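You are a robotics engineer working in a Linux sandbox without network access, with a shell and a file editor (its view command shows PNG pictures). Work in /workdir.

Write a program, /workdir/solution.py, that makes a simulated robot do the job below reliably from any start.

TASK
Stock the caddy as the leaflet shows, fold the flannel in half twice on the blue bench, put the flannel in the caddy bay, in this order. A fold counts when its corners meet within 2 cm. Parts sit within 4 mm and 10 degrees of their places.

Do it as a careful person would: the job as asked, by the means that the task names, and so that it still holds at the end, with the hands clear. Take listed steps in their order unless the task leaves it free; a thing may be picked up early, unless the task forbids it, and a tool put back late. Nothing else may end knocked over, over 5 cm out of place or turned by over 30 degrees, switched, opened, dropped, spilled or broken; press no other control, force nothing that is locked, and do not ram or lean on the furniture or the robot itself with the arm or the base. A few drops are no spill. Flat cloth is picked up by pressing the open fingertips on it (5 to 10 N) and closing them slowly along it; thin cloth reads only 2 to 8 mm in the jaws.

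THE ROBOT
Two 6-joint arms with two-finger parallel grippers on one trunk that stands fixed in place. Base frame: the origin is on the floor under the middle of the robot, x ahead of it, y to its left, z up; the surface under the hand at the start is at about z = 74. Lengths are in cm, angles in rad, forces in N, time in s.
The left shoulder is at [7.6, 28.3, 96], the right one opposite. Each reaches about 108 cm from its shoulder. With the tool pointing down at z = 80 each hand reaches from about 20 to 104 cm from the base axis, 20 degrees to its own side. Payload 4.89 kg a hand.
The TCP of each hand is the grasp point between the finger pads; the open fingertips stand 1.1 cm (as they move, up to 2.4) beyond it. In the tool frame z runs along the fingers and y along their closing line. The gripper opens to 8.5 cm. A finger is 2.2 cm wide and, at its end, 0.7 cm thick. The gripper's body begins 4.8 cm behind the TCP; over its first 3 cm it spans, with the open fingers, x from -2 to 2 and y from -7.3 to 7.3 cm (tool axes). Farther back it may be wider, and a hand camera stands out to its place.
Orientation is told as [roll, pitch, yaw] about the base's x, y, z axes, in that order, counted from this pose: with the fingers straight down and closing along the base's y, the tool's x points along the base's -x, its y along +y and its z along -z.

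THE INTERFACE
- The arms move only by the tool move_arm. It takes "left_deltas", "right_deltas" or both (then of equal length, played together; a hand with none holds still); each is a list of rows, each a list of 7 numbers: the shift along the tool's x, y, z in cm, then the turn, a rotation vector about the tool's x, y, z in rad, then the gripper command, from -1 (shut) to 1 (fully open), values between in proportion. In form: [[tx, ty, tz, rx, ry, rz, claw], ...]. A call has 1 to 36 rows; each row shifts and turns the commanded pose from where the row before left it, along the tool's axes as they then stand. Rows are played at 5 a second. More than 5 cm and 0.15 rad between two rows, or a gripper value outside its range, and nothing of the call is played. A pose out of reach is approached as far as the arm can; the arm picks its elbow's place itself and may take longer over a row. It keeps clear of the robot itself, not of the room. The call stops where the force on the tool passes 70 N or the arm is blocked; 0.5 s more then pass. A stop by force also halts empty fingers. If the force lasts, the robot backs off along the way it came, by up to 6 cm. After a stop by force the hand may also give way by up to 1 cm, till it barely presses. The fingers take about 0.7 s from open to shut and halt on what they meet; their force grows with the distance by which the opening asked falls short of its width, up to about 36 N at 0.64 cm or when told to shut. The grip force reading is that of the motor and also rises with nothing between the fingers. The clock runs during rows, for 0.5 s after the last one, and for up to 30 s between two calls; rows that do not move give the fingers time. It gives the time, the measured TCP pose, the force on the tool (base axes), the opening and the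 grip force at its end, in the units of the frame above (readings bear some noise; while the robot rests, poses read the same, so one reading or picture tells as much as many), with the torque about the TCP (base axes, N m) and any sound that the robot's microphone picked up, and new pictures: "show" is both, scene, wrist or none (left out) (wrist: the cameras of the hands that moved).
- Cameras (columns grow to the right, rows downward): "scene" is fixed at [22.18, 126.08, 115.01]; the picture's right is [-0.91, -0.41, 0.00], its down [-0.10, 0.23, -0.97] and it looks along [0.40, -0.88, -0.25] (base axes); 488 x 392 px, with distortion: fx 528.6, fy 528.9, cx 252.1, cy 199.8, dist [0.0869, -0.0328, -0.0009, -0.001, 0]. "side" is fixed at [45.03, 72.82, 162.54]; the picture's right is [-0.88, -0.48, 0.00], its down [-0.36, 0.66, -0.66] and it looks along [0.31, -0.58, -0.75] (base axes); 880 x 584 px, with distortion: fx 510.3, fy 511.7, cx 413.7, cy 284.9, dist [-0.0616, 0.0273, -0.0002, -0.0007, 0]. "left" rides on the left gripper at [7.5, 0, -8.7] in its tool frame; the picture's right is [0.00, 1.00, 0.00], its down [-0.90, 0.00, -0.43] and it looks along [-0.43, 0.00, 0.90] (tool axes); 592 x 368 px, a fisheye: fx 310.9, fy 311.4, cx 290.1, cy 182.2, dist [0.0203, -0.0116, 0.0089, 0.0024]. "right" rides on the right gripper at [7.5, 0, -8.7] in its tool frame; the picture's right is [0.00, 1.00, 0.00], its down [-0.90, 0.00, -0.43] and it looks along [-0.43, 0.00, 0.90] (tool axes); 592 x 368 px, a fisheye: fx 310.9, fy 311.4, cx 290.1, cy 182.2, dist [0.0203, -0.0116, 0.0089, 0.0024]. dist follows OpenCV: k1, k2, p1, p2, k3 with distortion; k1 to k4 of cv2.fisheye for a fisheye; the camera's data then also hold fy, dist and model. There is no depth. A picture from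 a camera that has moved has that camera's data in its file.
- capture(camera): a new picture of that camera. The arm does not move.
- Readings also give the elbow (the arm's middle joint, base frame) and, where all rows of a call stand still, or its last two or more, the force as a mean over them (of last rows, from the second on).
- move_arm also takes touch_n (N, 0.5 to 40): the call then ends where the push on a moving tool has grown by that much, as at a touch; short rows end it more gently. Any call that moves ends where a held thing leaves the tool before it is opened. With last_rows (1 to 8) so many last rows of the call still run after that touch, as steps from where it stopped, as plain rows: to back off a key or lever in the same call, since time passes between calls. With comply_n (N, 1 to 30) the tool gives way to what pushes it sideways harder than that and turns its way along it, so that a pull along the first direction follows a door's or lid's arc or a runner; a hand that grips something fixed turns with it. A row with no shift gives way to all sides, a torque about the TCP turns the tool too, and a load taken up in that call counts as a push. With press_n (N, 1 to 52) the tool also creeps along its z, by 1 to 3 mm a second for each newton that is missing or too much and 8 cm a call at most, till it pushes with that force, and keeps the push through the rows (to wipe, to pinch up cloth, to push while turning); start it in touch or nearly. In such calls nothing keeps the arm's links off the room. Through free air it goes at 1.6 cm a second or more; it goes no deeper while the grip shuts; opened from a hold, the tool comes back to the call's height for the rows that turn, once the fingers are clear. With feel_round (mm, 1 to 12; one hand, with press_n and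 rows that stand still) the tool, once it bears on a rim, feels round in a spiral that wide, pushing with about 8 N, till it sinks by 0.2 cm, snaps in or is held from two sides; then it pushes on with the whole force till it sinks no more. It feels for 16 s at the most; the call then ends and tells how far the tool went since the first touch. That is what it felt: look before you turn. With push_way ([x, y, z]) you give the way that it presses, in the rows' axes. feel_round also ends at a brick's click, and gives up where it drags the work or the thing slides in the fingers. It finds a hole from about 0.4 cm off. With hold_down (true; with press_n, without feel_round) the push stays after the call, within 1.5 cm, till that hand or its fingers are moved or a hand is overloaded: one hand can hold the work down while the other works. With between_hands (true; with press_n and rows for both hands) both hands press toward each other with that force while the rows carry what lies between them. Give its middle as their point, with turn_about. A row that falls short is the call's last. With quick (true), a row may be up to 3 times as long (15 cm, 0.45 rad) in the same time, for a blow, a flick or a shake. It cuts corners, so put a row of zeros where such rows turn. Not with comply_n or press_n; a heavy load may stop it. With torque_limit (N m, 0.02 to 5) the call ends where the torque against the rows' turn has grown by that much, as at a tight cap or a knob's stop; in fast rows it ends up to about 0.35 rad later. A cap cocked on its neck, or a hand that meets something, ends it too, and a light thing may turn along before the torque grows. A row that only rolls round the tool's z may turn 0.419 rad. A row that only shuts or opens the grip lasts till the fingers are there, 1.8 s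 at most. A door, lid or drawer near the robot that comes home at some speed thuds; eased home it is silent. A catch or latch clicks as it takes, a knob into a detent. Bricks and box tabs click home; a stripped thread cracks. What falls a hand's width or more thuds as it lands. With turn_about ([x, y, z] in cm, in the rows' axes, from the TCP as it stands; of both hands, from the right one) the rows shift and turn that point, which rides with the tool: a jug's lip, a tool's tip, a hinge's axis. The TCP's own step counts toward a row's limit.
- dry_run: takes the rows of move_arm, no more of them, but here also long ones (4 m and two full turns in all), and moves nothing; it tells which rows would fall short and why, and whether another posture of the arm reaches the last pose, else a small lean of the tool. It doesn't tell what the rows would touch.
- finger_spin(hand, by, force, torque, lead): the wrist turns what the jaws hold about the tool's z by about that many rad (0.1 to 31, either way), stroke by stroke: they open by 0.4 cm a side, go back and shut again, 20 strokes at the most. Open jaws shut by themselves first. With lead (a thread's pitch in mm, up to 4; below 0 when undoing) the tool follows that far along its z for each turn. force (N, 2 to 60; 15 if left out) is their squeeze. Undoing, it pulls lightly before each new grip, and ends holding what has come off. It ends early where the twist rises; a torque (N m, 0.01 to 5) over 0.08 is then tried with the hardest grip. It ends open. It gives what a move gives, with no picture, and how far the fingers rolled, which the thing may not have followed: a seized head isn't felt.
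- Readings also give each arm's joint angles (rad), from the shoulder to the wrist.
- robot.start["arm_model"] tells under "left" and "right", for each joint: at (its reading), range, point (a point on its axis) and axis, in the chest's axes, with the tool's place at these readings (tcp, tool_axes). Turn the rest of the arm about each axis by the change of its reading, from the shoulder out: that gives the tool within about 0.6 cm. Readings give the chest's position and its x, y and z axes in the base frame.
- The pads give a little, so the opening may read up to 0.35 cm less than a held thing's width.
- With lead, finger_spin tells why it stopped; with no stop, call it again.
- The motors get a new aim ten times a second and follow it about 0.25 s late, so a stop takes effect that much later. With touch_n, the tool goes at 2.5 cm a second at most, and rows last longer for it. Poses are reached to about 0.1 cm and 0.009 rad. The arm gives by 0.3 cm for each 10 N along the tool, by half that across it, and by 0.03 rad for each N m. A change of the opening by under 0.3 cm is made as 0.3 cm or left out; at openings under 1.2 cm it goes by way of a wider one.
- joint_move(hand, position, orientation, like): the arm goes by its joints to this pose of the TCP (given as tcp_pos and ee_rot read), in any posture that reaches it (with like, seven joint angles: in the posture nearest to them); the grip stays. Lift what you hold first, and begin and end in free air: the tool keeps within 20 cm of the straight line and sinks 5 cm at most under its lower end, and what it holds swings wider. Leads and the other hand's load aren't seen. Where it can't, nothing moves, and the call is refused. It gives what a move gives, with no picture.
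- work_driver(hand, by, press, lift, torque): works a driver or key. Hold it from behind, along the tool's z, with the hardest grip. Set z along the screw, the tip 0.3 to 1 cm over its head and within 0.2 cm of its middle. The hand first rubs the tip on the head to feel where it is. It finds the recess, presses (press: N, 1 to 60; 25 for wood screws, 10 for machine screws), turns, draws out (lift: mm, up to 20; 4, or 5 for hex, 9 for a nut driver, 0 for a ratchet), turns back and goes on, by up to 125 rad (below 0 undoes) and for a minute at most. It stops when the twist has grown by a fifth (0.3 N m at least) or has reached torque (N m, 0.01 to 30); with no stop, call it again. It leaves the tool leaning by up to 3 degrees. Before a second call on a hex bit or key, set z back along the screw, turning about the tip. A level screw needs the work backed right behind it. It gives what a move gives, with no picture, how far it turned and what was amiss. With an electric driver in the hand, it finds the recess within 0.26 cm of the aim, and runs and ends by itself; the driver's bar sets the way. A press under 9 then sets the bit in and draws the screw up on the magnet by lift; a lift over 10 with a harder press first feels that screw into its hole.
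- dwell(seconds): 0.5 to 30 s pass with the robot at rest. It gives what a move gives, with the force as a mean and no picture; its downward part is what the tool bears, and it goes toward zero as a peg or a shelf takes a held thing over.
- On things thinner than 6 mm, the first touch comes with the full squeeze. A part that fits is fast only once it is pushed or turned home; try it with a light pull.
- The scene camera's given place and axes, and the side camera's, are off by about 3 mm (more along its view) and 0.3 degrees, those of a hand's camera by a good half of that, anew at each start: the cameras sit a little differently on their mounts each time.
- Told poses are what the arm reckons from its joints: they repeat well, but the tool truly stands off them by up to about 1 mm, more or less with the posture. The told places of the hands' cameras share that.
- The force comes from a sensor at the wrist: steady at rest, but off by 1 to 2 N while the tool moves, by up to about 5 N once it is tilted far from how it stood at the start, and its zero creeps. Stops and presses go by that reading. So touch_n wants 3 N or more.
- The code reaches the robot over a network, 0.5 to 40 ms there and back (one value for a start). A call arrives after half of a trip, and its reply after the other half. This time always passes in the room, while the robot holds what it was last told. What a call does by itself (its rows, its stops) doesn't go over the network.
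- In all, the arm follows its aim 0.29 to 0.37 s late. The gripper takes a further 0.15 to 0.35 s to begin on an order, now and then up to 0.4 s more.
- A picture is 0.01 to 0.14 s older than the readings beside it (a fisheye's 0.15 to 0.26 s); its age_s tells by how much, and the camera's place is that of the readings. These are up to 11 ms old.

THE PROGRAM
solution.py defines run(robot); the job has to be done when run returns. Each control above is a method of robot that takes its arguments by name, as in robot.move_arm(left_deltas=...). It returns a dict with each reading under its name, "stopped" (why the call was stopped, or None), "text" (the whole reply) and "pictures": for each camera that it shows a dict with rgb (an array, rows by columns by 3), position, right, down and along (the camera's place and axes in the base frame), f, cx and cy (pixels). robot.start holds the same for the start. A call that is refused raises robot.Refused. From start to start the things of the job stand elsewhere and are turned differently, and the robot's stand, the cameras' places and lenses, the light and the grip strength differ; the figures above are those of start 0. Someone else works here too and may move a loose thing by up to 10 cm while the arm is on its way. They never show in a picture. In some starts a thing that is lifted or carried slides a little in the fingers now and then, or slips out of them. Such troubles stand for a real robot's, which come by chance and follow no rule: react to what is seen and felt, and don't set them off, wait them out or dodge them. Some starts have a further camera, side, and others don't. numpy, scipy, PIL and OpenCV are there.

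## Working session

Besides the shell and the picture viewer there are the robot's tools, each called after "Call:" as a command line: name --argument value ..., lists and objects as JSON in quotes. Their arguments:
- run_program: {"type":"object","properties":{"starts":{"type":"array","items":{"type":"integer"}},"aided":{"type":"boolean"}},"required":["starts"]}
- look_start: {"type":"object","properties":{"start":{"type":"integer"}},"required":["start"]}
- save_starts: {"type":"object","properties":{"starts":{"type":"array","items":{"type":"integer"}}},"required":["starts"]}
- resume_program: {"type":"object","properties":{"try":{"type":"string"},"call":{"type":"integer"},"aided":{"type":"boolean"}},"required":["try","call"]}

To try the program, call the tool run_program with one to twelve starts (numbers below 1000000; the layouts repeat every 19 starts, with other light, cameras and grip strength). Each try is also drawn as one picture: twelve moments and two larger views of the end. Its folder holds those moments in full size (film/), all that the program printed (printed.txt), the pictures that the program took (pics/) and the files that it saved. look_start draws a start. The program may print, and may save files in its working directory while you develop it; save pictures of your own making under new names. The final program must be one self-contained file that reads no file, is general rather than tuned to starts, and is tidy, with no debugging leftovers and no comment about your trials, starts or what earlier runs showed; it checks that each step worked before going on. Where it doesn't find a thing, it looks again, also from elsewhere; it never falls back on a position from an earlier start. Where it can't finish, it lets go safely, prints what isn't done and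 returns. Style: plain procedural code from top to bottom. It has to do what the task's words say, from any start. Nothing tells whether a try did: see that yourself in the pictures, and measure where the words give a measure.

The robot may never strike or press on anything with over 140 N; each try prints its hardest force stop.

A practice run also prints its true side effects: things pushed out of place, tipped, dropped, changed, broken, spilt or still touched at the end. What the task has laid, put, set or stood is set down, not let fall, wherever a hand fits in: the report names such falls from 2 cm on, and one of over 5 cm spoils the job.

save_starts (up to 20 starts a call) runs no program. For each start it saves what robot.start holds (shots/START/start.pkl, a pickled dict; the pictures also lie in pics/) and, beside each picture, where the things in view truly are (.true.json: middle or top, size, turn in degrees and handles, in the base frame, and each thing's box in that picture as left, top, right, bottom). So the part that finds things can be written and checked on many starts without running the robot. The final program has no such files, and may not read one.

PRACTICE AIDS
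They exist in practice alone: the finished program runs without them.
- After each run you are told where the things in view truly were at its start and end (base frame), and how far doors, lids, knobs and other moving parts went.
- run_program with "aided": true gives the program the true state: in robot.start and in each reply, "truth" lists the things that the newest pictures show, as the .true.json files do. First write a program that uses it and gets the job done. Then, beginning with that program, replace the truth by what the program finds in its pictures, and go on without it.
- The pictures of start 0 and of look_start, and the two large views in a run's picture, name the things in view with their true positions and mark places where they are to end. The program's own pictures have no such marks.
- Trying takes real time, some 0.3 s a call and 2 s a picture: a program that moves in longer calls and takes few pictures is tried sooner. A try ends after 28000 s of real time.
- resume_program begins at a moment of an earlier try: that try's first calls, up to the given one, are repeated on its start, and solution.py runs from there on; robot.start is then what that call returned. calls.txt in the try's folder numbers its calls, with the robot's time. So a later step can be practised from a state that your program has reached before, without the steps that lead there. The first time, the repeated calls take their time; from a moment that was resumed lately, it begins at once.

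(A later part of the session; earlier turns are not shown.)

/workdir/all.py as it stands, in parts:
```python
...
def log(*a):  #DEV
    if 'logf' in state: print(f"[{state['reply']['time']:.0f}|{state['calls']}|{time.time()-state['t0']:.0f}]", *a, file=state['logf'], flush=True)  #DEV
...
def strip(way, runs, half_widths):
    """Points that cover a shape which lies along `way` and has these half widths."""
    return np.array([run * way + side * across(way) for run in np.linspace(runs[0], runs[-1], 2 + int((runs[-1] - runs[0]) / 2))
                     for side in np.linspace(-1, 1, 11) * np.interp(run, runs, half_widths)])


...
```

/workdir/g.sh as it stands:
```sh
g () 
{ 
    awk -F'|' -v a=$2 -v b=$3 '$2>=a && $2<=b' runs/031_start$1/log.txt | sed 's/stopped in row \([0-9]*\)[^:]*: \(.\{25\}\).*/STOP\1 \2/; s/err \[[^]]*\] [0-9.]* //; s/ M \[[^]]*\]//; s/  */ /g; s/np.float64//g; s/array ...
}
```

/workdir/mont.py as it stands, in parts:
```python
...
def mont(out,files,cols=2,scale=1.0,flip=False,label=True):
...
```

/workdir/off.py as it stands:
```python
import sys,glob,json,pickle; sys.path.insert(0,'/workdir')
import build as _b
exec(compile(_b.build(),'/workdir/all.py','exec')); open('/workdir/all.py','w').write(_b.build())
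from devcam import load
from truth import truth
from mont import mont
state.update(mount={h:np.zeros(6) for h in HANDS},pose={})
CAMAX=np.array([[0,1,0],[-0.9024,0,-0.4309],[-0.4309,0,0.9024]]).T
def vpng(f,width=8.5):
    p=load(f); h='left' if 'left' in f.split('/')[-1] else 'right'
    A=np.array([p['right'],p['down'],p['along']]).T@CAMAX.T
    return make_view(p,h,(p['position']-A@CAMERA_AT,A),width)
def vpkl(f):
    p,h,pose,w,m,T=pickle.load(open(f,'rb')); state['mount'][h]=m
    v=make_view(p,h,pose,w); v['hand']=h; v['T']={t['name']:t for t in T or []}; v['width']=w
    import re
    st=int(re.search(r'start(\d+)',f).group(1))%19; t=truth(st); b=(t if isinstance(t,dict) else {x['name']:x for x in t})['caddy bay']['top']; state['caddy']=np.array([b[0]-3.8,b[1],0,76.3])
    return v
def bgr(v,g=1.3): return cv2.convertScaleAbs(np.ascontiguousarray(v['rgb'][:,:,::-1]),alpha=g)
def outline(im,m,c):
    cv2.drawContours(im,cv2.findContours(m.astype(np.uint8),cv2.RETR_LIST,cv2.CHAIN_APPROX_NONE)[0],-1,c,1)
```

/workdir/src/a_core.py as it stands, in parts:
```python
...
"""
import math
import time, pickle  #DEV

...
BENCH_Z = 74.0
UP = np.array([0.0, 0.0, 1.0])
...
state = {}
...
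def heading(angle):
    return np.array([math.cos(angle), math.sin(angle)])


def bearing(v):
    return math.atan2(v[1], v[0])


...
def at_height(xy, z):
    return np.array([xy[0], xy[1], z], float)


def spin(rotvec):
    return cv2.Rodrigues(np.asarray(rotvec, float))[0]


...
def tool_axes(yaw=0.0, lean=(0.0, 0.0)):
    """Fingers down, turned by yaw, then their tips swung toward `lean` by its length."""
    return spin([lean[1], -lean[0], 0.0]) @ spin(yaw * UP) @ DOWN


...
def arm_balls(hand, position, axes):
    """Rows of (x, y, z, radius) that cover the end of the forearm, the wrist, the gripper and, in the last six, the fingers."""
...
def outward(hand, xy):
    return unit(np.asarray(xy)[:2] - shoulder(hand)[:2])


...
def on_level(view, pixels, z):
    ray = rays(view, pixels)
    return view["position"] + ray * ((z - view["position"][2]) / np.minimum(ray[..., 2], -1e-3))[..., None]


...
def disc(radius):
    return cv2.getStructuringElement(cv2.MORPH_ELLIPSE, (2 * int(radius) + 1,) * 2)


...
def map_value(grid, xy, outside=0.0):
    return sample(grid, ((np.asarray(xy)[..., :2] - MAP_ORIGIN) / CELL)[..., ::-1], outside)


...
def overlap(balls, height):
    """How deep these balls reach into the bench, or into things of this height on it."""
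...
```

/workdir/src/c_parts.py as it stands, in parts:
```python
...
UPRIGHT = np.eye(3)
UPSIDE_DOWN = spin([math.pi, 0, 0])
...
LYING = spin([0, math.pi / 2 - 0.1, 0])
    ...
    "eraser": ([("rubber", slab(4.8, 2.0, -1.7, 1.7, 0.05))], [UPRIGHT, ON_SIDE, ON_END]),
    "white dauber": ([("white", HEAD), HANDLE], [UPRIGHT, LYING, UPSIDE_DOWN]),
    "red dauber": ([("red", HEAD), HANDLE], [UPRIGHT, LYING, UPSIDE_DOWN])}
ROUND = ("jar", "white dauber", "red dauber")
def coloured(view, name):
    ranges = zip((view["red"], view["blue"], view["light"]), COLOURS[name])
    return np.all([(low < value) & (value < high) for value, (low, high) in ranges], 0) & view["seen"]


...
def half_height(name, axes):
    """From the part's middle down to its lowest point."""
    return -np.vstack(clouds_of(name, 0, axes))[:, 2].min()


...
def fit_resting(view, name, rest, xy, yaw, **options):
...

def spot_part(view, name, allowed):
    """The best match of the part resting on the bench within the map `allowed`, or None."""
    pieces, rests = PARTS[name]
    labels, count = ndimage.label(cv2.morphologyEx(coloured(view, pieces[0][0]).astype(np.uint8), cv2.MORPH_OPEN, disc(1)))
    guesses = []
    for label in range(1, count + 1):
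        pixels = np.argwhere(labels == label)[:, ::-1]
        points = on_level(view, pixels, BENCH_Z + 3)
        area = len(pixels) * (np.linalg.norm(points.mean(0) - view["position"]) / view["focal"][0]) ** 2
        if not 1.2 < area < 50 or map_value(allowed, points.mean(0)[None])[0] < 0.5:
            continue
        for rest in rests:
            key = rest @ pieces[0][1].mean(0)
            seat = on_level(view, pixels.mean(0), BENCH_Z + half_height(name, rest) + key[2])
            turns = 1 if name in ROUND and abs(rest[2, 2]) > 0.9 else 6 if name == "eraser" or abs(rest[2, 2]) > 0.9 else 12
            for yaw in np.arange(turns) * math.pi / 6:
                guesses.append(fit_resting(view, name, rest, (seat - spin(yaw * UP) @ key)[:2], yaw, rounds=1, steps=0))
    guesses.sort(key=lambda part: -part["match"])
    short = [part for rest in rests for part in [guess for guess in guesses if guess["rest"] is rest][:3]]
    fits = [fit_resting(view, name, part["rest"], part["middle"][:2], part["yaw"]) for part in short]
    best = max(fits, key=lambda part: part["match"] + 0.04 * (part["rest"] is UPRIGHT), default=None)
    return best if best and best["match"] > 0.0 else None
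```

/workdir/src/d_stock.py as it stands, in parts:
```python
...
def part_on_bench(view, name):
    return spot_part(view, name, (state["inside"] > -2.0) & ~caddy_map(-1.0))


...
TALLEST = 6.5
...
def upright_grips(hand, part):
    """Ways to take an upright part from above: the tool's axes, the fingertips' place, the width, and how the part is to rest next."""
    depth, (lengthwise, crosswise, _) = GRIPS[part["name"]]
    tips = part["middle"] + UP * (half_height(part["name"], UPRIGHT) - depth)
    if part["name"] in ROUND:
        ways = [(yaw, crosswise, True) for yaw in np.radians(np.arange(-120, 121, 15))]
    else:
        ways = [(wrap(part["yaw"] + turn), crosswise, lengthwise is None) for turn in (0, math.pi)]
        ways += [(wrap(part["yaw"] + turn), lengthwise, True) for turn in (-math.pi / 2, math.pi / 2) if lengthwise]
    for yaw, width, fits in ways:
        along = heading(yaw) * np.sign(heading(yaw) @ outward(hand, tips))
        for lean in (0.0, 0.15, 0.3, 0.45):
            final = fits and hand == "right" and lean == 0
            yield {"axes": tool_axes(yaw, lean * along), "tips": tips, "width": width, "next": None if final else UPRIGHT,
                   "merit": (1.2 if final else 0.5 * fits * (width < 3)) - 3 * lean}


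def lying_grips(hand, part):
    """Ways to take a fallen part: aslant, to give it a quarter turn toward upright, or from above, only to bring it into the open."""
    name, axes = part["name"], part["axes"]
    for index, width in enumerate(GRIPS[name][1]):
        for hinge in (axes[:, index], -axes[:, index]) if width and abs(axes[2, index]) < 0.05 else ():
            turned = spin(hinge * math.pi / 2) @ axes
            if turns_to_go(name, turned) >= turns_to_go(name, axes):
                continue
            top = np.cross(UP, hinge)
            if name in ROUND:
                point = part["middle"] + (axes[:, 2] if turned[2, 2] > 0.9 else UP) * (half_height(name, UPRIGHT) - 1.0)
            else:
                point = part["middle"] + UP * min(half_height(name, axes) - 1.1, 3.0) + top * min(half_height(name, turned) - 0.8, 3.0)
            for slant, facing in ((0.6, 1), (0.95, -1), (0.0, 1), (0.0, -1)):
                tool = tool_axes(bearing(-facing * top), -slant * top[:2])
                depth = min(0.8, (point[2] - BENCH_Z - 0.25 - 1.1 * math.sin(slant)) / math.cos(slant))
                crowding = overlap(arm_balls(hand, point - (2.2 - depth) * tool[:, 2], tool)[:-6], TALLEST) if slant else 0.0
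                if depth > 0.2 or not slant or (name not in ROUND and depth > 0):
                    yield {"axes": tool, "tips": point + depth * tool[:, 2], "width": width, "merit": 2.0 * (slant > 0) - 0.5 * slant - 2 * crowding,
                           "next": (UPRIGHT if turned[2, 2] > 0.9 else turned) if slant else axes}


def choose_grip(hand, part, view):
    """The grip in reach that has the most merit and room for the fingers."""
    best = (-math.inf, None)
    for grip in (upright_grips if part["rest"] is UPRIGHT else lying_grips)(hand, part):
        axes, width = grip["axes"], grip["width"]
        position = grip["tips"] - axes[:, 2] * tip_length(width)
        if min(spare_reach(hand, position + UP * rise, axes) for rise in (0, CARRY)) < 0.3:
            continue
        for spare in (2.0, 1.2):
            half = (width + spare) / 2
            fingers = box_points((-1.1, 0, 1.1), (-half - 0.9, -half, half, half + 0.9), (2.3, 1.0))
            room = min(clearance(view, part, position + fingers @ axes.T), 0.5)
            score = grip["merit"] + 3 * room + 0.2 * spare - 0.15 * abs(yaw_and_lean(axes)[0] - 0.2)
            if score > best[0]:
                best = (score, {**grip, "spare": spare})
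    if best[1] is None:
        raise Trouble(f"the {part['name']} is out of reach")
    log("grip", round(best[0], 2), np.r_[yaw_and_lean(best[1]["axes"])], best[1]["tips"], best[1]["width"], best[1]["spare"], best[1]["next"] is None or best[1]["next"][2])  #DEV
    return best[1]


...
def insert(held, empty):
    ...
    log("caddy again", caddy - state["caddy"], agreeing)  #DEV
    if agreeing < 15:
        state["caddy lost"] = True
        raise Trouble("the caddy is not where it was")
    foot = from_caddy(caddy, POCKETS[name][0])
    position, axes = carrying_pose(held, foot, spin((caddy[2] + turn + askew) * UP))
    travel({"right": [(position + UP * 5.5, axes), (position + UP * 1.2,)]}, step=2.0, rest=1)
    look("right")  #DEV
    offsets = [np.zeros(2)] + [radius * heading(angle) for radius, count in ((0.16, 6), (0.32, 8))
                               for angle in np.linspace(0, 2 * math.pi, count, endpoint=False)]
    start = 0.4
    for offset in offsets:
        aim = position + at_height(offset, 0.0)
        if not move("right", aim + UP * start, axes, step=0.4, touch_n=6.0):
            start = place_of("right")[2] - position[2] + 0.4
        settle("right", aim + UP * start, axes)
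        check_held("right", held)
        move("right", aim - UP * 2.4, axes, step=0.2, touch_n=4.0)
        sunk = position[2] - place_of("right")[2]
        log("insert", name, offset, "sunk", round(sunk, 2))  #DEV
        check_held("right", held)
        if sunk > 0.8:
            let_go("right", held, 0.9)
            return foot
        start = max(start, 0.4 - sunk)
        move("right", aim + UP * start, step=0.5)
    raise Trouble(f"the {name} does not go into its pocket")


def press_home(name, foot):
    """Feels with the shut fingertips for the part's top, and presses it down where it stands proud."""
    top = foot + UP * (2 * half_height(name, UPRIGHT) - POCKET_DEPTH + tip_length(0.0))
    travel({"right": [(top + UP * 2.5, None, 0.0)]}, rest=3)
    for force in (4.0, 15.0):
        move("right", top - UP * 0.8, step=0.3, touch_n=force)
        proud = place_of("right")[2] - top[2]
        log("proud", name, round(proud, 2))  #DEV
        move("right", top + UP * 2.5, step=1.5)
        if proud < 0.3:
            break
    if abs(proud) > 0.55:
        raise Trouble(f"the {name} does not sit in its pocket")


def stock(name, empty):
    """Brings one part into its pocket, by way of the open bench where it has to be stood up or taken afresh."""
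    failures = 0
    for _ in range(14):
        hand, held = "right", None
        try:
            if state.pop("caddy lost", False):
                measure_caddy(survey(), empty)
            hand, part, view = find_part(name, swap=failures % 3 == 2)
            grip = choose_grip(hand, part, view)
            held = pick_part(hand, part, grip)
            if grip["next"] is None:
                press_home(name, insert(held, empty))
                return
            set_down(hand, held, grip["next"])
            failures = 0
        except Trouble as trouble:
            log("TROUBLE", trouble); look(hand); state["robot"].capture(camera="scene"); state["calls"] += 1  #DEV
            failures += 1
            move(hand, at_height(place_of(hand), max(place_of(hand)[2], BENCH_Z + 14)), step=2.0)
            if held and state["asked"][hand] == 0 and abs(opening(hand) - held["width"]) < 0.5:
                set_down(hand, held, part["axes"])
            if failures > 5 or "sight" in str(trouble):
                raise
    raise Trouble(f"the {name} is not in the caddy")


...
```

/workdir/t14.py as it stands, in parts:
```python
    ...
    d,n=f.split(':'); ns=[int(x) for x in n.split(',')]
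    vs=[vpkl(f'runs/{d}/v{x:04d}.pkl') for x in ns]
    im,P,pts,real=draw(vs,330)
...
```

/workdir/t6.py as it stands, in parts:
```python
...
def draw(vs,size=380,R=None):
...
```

View /workdir/v/a.png

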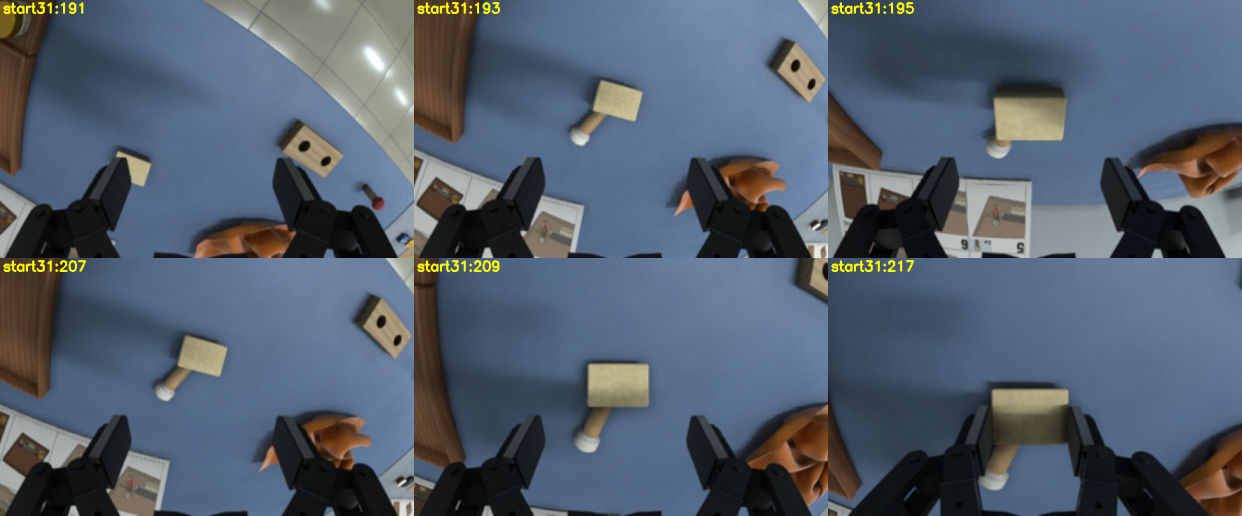

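```bash
cd /workdir; python3 - <<'EOF'
def sub(f, a, b, n=1):
    t=open(f).read(); assert t.count(a)>=1, (f,a); open(f,'w').write(t.replace(a,b) if n==0 else t.replace(a,b,n))
f='src/d_stock.py'
sub(f,'if abs(proud) > 0.55:','if abs(proud) > 0.3:')
sub(f,'if proud < 0.3:','if proud < 0.2:')
sub(f,'if sunk > 0.8:','if sunk > 1.3:')
sub(f,'''    offsets = [np.zeros(2)] + [radius * heading(angle) for radius, count in ((0.16, 6), (0.32, 8))
                               for angle in np.linspace(0, 2 * math.pi, count, endpoint=False)]
''','''    offsets = [np.zeros(2)] + [radius * heading(caddy[2] + turn + sixth * math.pi / 3) for radius in (0.16, 0.32) for sixth in (0, 3, 1, -1, 2, -2)]
''')
sub(f,'''        start = max(start, 0.4 - sunk)
''','''        if sunk > 0.6:
            break
        start = max(start, 0.4 - sunk)
''')
sub(f,'''    for yaw, width, fits in ways:
        along = heading(yaw) * np.sign(heading(yaw) @ outward(hand, tips))
        for lean in (0.0, 0.15, 0.3, 0.45):
            final = fits and hand == "right" and lean == 0
            yield {"axes": tool_axes(yaw, lean * along), "tips": tips, "width": width, "next": None if final else UPRIGHT,
                   "merit": (1.2 if final else 0.5 * fits * (width < 3)) - 3 * lean}
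''','''    for yaw, width, fits in ways:
        along = heading(yaw) * np.sign(heading(yaw) @ outward(hand, tips))
        for lean, aside in itertools.product((0.0, 0.15, 0.3, 0.45), (0.0, -2.0, 2.0) if width < 3 and part["name"] not in ROUND else (0.0,)):
            final = fits and hand == "right" and lean == aside == 0
            yield {"axes": tool_axes(yaw, lean * along), "tips": tips + at_height(aside * along, 0.0), "width": width,
                   "next": None if final else UPRIGHT, "merit": (1.2 if final else 0.5 * fits * (width < 3)) - 3 * lean - 0.3 * abs(aside)}
''')
sub('src/a_core.py','import math\n','import itertools\nimport math\n')
a='''            for slant, facing in ((0.6, 1), (0.95, -1), (0.0, 1), (0.0, -1)):
'''
t=open(f).read(); i=t.index(a); j=t.index('def choose_grip(')
t=t[:i]+'''            ways = [(0.6, 1, True), (0.95, -1, True), *itertools.product((0.0, -0.2, 0.2, -0.4, 0.4), (1, -1), (False,))]
            for slant, facing, turning in ways:
                tool = tool_axes(bearing(-facing * top), -slant * top[:2])
                depth = min(0.8, (point[2] - BENCH_Z - 0.25 - 1.1 * math.sin(abs(slant))) / math.cos(slant))
                crowding = overlap(arm_balls(hand, point - (2.2 - depth) * tool[:, 2], tool)[:-6], TALLEST) if turning else 0.0
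                if depth > 0.2 * (name in ROUND):
                    yield {"axes": tool, "tips": point + depth * tool[:, 2], "width": width, "merit": 2.3 * turning - abs(slant) - 2 * crowding,
                           "next": (UPRIGHT if turned[2, 2] > 0.9 else turned) if turning else axes}


'''+t[j:]
open(f,'w').write(t)
sub(f,'swap=failures % 3 == 2','swap=failures % 2 == 1 and failures > 1')
f='src/c_parts.py'
sub(f,'[UPRIGHT, LYING, UPSIDE_DOWN]','[UPRIGHT, LYING]',0)
t=open(f).read(); i=t.index('    labels, count = ndimage.label(cv2.morphologyEx(coloured(view, pieces[0][0])'); j=t.index('    guesses.sort(')
t=t[:i]+'''    guesses = []
    for rest in rests:
        colour, cloud = pieces[-1] if rest is UPSIDE_DOWN else pieces[0]
        key = rest @ cloud.mean(0)
        turns = 1 if name in ROUND and abs(rest[2, 2]) > 0.9 else 6 if name == "eraser" or abs(rest[2, 2]) > 0.9 else 12
        for pixel in patches(view, colour, allowed):
            seat = on_level(view, pixel, BENCH_Z + half_height(name, rest) + key[2])
            guesses += [fit_resting(view, name, rest, (seat - spin(yaw * UP) @ key)[:2], yaw, rounds=1, steps=0)
                        for yaw in np.arange(turns) * math.pi / 6]
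'''+t[j:]
t=t.replace('def spot_part(','''def patches(view, colour, allowed):
    """The middle pixels of the part-sized patches of this colour within the map `allowed`."""
    labels, _ = ndimage.label(cv2.morphologyEx(coloured(view, colour).astype(np.uint8), cv2.MORPH_OPEN, disc(1)))
    for label, box in enumerate(ndimage.find_objects(labels), 1):
        pixels = np.argwhere(labels[box] == label)[:, ::-1] + [box[1].start, box[0].start]
        place = on_level(view, pixels.mean(0), BENCH_Z + 3)
        area = len(pixels) * (np.linalg.norm(place - view["position"]) / view["focal"][0]) ** 2
        if 1.2 < area < 50 and map_value(allowed, place[None])[0] > 0.5:
            yield pixels.mean(0)


def spot_part(''')
open(f,'w').write(t)
EOF
cat > t15.py <<'EOF'
from off import *
import time
def load(d):
    f=sorted(glob.glob(f'runs/{d}/s0*.pkl'))[0]; state.update(pickle.load(open(f,'rb'))); state['logf']=sys.stdout; state['reply']={'time':0}; state['t0']=time.time()
if __name__=='__main__':
  for d,n,name in (('031_start21',115,'brush'),('031_start21',118,'brush'),('031_start21',117,'brush'),('031_start21',2,'brush'),('031_start21',3,'brush'),('031_start21',3,'jar'),('031_start26',147,'eraser'),('031_start31',237,'white dauber')):
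    load(d); v=vpkl(f'runs/{d}/v{n:04d}.pkl'); t=time.time(); p=part_on_bench(v,name); print(d,n,p and (p['middle'],round(p['match'],2),p['rest'][2]),round(time.time()-t,1))
    if n>140:
        try: choose_grip(v['hand'],p,v)
        except Trouble as e: print(e)
EOF
python3 t15.py; . ./g.sh; for s in 20 21 22 23 24 25 26 27 28 29 30 31; do echo "== $s"; sed -n '/ROUND 0/,$p' runs/031_start$s/log.txt | grep -E "ROUND|TROUBLE|KITE|FOLDED|CRASH|BOX" | sed 's/^\[[0-9]*|\([0-9]*\)|[0-9]*\]/\1/; s/np.float64//g; s/np.\(True\|False\)_/\1/; s/, \[(.*//; s/KITE \([0-9.]*\).*/K\1/; s/ROUND /R/; s/share //; s/stale /s/; s/TROUBLE the/T/; s/BOX \[[^]]*\] \[[^]]*\]/BOX/; s/ wanted.*//; s/  */ /g' | tr '\n' ';'; echo; done
```

```text
031_start21 115 (array([ 64.01, -13.94,  75.9 ]), np.float64(0.85), array([ 0.,  0., -1.])) 0.2
031_start21 118 (array([ 63.91, -13.75,  75.9 ]), np.float64(0.73), array([ 0.,  0., -1.])) 0.3
031_start21 117 (array([ 64.47, -14.34,  75.9 ]), np.float64(0.58), array([ 0.,  0., -1.])) 0.2
031_start21 2 (array([64.02, 41.94, 75.9 ]), np.float64(0.56), array([0., 0., 1.])) 0.5
031_start21 3 (array([63.51, 41.78, 75.9 ]), np.float64(0.33), array([0., 0., 1.])) 0.5
031_start21 3 (array([73.66, 40.9 , 76.3 ]), np.float64(0.5), array([0., 0., 1.])) 0.4
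031_start26 147 (array([76.84, 23.33, 75.7 ]), np.float64(0.53), array([0., 0., 1.])) 0.2
[0|214|0] grip -1.31 [-1.05  0.07 -0.13] [75.85 25.07 76.2 ] 2.0 2.0 [0. 0. 1.]
031_start31 237 (array([91.93, -4.67, 75.05]), np.float64(0.73), array([-1. ,  0. ,  0.1])) 0.2
[0|274|0] grip 1.63 [-0.28  0.19 -0.05] [93.95 -5.24 74.47] 2.4 2.0 [-1.   0.   0.1]
== 20
241 R0 0.25 s0 None;252 K23.2;266 K32.7;284 R1 0.53 s0 ((24.8), True;309 BOX [14.43 33.25] [0.88 0.56 0.39 0.97];338 BOX [14.38 17.76] [0.16 1.63 0.41 1.52];338 FOLDED;
== 21
151 R0 0.26 s0 None;163 K33.8;177 R1 0.52 s0 ((17.2), False;193 R2 0.74 s0 ((20.6), False;209 R3 0.85 s0 ((19.3), True;234 BOX [15.77 29.79] [0.78 0.86 1.32 0.17];263 BOX [16.05 17.09] [0.21 0.86 0.15 4.2 ];263 T fold is not neat;270 R4 0.26 s0 None;282 K21.7;296 K28.9;310 K30.2;
== 22
239 R0 0.25 s0 None;250 K32.1;264 K31.0;282 R1 0.53 s0 ((20.5), False;291 T hands cannot reach that far;304 R2 0.29 s1 None;315 K29.1;329 K32.6;347 R3 0.43 s0 ((24.7), True;362 T flannel's lower half does not lie straight;376 R4 0.48 s1 ((24.6), True;391 T flannel's lower half does not lie straight;405 R5 0.48 s2 ((25.0), True;420 T flannel's lower half does not lie straight;434 R6 0.49 s3 None;446 K20.9;460 K29.0;474 K31.2;
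== 23
407 R0 0.29 s0 None;416 T hands cannot reach that far;433 R1 0.15 s0 None;444 K30.0;458 K32.7;475 R2 0.55 s0 ((20.7), True;490 T flannel's lower half does not lie flat;503 R3 0.2 s1 None;515 T hands cannot reach that far;532 R4 0.21 s0 None;543 K37.4;
== 24
239 R0 0.24 s0 None;248 T hands cannot reach that far;265 R1 0.16 s0 None;276 K33.7;294 R2 0.66 s0 ((21.2), True;309 T flannel's lower half does not lie flat;322 R3 0.28 s1 None;334 K24.1;348 K32.1;365 R4 0.38 s0 ((15.3), False;374 T hands cannot reach that far;386 R5 0.16 s1 None;397 K23.7;411 K31.5;425 R6 0.76 s0 ((21.4), False;434 T hands cannot reach that far;
== 25
443 R0 0.24 s0 None;446 T flannel is not where it was;453 R1 0.24 s0 None;465 K35.4;482 R2 0.67 s0 ((25.5), True;490 T flannel slipped out of the fingers;504 R3 0.41 s1 ((20.2), False;521 R4 0.72 s2 ((23.6), False;
== 26
214 R0 0.32 s0 None;225 K31.3;239 K25.9;253 K32.7;270 R1 0.56 s0 ((20.7), False;279 T hands cannot reach that far;292 R2 0.24 s1 None;299 T flannel slipped out of the fingers;309 R3 0.24 s0 None;323 K25.2;337 K36.2;355 R4 0.53 s0 ((20.7), True;380 BOX [15.99 28.02] [0.71 0.41 0.17 0.44];409 BOX [16.39 15.89] [0.31 0.95 0.16 1.62];409 T fold is not neat;416 R5 0.26 s0 None;427 K22.4;441 K30.6;459 R6 0.58 s0 ((20.7), True;484 BOX [16.57 28.97] [0.36 0.77 0.08 0.53];513 BOX [17.06 13.07] [1.17 0.47 0.89 0.2 ];513 FOLDED;
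== 27
491 R0 0.26 s0 None;502 K33.2;519 R1 0.54 s0 ((21.4), True;527 T flannel slipped out of the fingers;541 R2 0.49 s1 ((22.6), True;556 T flannel's lower half does not lie flat;566 R3 0.74 s0 ((18.6), False;582 R4 0.83 s0 ((19.6), False;
== 28
277 R0 0.21 s0 None;289 K32.6;303 K31.4;321 R1 0.47 s0 ((19.6), False;330 T hands cannot reach that far;343 R2 0.26 s1 None;354 K19.7;368 K27.2;382 K31.2;399 R3 0.38 s0 ((24.1), True;414 T flannel's lower half does not lie straight;428 R4 0.57 s0 ((20.9), False;437 T hands cannot reach that far;450 R5 0.36 s1 None;462 K29.8;479 K31.6;494 R6 0.65 s0 ((25.1), True;509 T flannel's lower half does not lie flat;
== 29
257 R0 0.25 s0 None;264 T flannel slipped out of the fingers;274 R1 0.25 s0 None;286 K35.5;300 R2 0.56 s0 ((24.6), True;325 BOX [14.6 32.96] [1.16 0.93 0.28 0.17];354 BOX [16.86 16.16] [0.97 2.1 1.2 2.42];354 FOLDED;
== 30
262 R0 0.21 s0 None;273 K32.2;283 T flannel slipped out of the fingers;293 R1 0.39 s0 ((22.3), False;309 R2 0.97 s0 ((23.2), True;325 T flannel's lower half does not lie flat;336 R3 0.98 s1 ((24.9), True;352 T flannel's lower half does not lie flat;363 R4 0.98 s2 ((24.5), True;365 T flannel is not where it was;372 R5 0.96 s3 None;384 K34.6;401 R6 0.47 s0 ((20.6), True;426 BOX [16.05 29.56] [0.23 0.34 1.26 0.45];455 BOX [16.44 14.24] [0.49 1.8 0.24 0.94];455 FOLDED;
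== 31
274 R0 0.25 s0 None;286 K31.1;300 K40.4;318 R1 0.6 s0 ((24.5), False;335 R2 0.92 s0 ((24.2), False;351 R3 1.03 s0 ((25.4), True;366 T flannel's lower half does not lie flat;376 R4 0.97 s1 ((25.0), True;401 BOX [14.38 33.01] [0.06 0.3 0.62 0.44];404 T flannel is not where it was;
```

```bash
cd /workdir; cat > an.py <<'EOF'
import sys,re,glob,numpy as np,itertools
np.set_printoptions(precision=1,suppress=True,linewidth=200)
for d in sorted(glob.glob('runs/'+sys.argv[1]+'*')):
    c=None;prev=None
    for l in open(d+'/log.txt'):
        n=re.match(r'\[\d+\|(\d+)',l); 
        m=re.search(r'FT (\w+) (\[\[.*?\]\]) open (\S+) top (\S+)',l)
        if m:
            c=np.array(eval(m.group(2))); top=float(m.group(4))-74
            if m.group(1)=='down': prev=c
        if ' END [' in l: end=re.search(r'width (\S+)',l).group(1)+' '+l.split('gaps')[1].strip()
        if ' flip ' in l: print('     flip',l.split('flip')[1].strip())
        if ' BOX ' in l or 'FINAL' in l:
            def ds(c):
                D={p:np.linalg.norm(c[p[0]]-c[p[1]]) for p in itertools.combinations(range(4),2)}
                return np.array([v for v in D.values()])
            D=ds(c); two='wanted' in l and float(l.split()[-1])>25
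            f=(lambda D: np.sort(D)[:2]) if two else (lambda D: D)
            print(d[-7:],n.group(1),'F1' if two else 'F2' if ' BOX ' in l else 'FINAL','down',f(ds(prev)),'after',f(D),'z',c[:,2]-74,'top %.1f'%top,'end',end)
EOF
python3 an.py 031; cat > ov.py <<'EOF'
from t6 import *
import re
# ov.py cols size RUN[:regex] : top views at the overviews of these runs
ims=[]
for a in sys.argv[3:]:
    d,*sel=a.split(':'); L=open(f'runs/{d}/log.txt').read().splitlines()
    for i,l in enumerate(L):
        m=re.match(r'\[\d+\|(\d+)\|\d+\] (ROUND \d+|BOX)',l)
        if m and (not sel or re.search(sel[0],m.group(1)+' '+m.group(2))):
            n=int(m.group(1)); vs=[vpkl(f'runs/{d}/v{x:04d}.pkl') for x in (n-1,n)]
            im,P,pts,real=draw(vs,int(sys.argv[2]),None if 'BOX' in l else 24)
            if 'ROUND' in l:
                for k in L[i+1:i+40]:
                    if 'ROUND' in k or 'FT hang' in k: break
                    q=re.search(r'PINCH (\w+) \[\s*(\S+)\s+(\S+)\s*\].* w (\S+)',k)
                    if q: p=P([float(q.group(2)),float(q.group(3))]); cv2.circle(im,p,4,(255,0,255),-1); cv2.putText(im,q.group(4),(p[0]+4,p[1]+4),0,0.4,(255,255,255),1)
            cv2.putText(im,f"{d[-2:]}:{n} {m.group(2).replace('ROUND ','R')}",(2,12),0,0.45,(0,255,255),1); ims.append(im)
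mont('v/a.png',ims,int(sys.argv[1]),1.0)
EOF
python3 ov.py 5 290 031_start20:BOX 031_start21:BOX 031_start26:BOX 031_start29:BOX 031_start30:BOX 031_start31:BOX
```

```text
start20 309 F1 down [2.8 5. ] after [0.6 1.3] z [1.1 0.1 0.7 0.8] top 2.0 end 32.5 [1.08 0.35]
     flip 1.92 [ 64.56 -19.3 ] 0.3
start20 338 F2 down [ 1.2 17.   2.7 17.4  2.6 16.5] after [ 1.2 17.2  4.9 17.6  3.8 19.6] z [0.6 0.1 2.8 0.1] top 3.5 end 15.17 [0.07 0.02]
start21 234 F1 down [1.2 4.2] after [1.5 1.5] z [1.1 0.9 0.9 0.1] top 2.3 end 28.92 [0.64 0.28]
     flip 1.84 [ 65.12 -11.64] 0.0
start21 263 F2 down [3.4 3.1 1.6 1.6 2.2 1.6] after [7.2 5.6 3.3 1.7 4.4 3.1] z [0.5 0.6 0.1 1.5] top 4.1 end 15.42 [0.13 0.13]
start26 380 F1 down [2.4 4.2] after [1.5 3.4] z [0.1 0.1 1.8 0.3] top 3.7 end 28.11 [0.46 0.25]
     flip 1.64 [ 67.38 -16.26] 0.0
start26 409 F2 down [1.1 0.9 1.6 0.7 1.6 1.5] after [1.5 3.2 1.6 2.5 2.5 4.6] z [0.1 1.5 0.9 0.3] top 2.8 end 15.58 [0.41 0.31]
start26 484 F1 down [1.1 1.9] after [1.3 1.8] z [1.3 1.  0.9 0.8] top 1.9 end 28.39 [0.16 1.32]
     flip 2.75 [78.09 19.15] 0.0
start26 513 F2 down [1.7 2.6 2.2 1.  2.4 2.9] after [2.8 3.3 2.2 0.8 2.9 3.4] z [0.1 2.5 3.2 0.2] top 3.2 end 16.57 [0.2  0.16]
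start29 325 F1 down [2.2 2.7] after [0.6 1.4] z [0.5 0.5 0.1 0.1] top 2.1 end 33.08 [0.42 0.55]
     flip 2.31 [ 73.03 -16.91] 0.0
start29 354 F2 down [20.   1.1  1.7 20.2 20.6  1.7] after [21.9  2.8  4.  20.2 20.6  1.7] z [0.9 2.4 0.1 0.4] top 3.7 end 15.15 [0.08 0.28]
start30 426 F1 down [3.5 4.4] after [1.4 2.8] z [1.5 0.5 0.1 1.1] top 3.6 end 28.72 [0.07 0.21]
     flip 1.55 [59.62 -8.32] 0.0
start30 455 F2 down [13.  13.9 13.1  1.8  2.6  3. ] after [13.3 14.  14.   1.5  3.8  2.8] z [0.3 1.1 0.1 0.1] top 3.8 end 16.83 [0.28 0.33]
start31 401 F1 down [1.7 2.1] after [0.9 1. ] z [0.8 0.2 0.4 0.4] top 3.3 end 32.41 [0.23 0.43]
     flip 4.54 [77.46 15.3 ] 0.0
```

View /workdir/v/a.png

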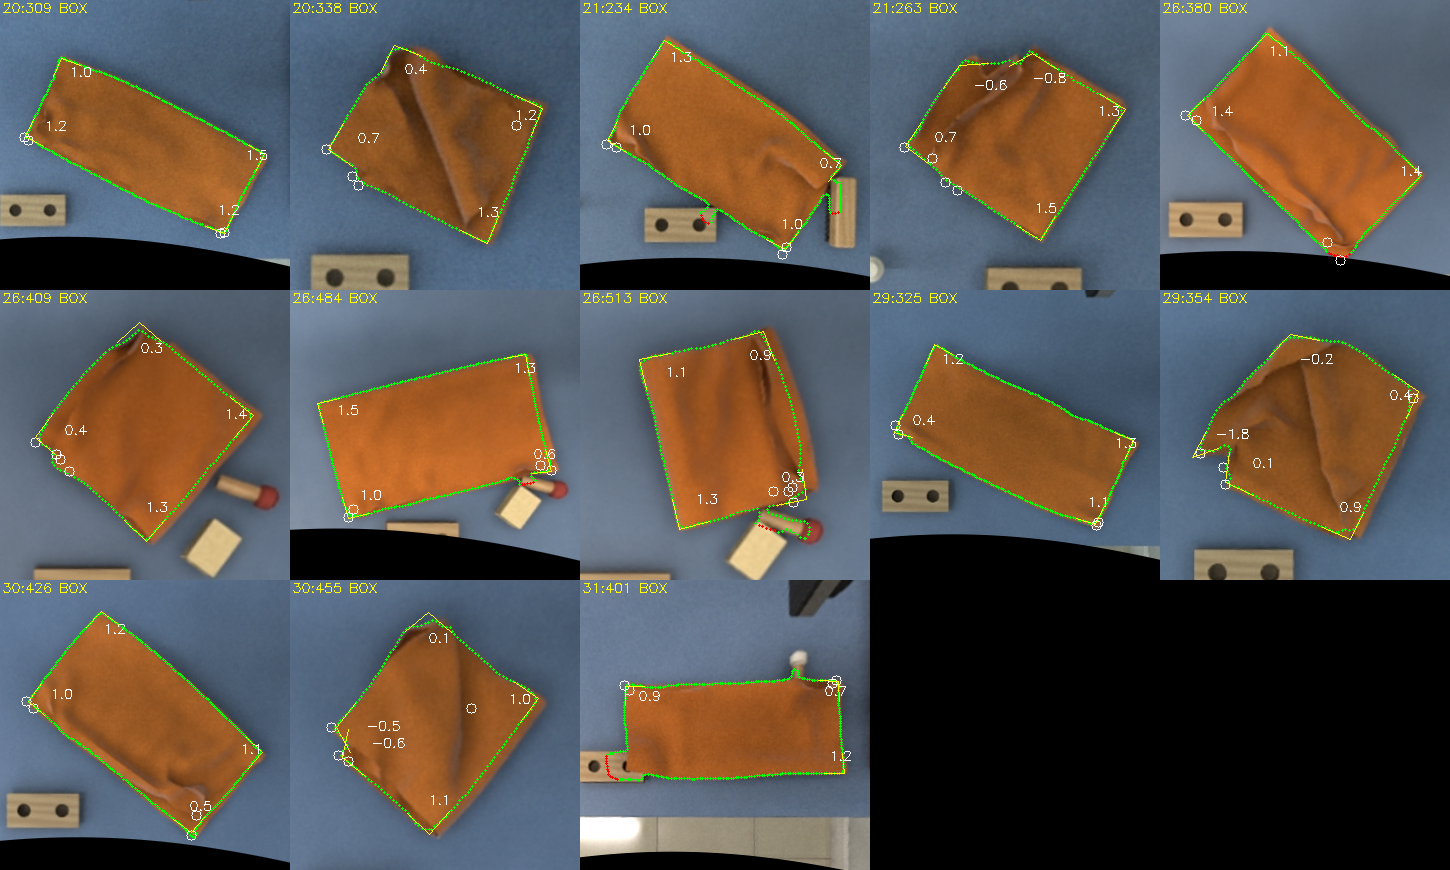

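```bash
cd /workdir; ls; wc -l src/*
```

```text
all.py
an.py
build.py
dev
devcam.py
g.sh
lg.sh
mont.py
off.py
ov.py
pics
runs
shots
show.py
solution.py
src
src_old1
src_old2
src_old3
src_old4
src_old5
start0
sv.py
t1.py
t10.py
t11.py
t12.py
t13.py
t14.py
t15.py
t2.py
t3.py
t4.py
t5.py
t6.py
t7.py
t8.py
t9.py
truth.py
v
  396 src/a_core.py
  108 src/b_caddy.py
  151 src/c_parts.py
  363 src/d_stock.py
  174 src/e_flannel.py
  221 src/f_handle.py
  147 src/g_spread.py
  192 src/h_fold.py
   37 src/i_main.py
 1789 total
```

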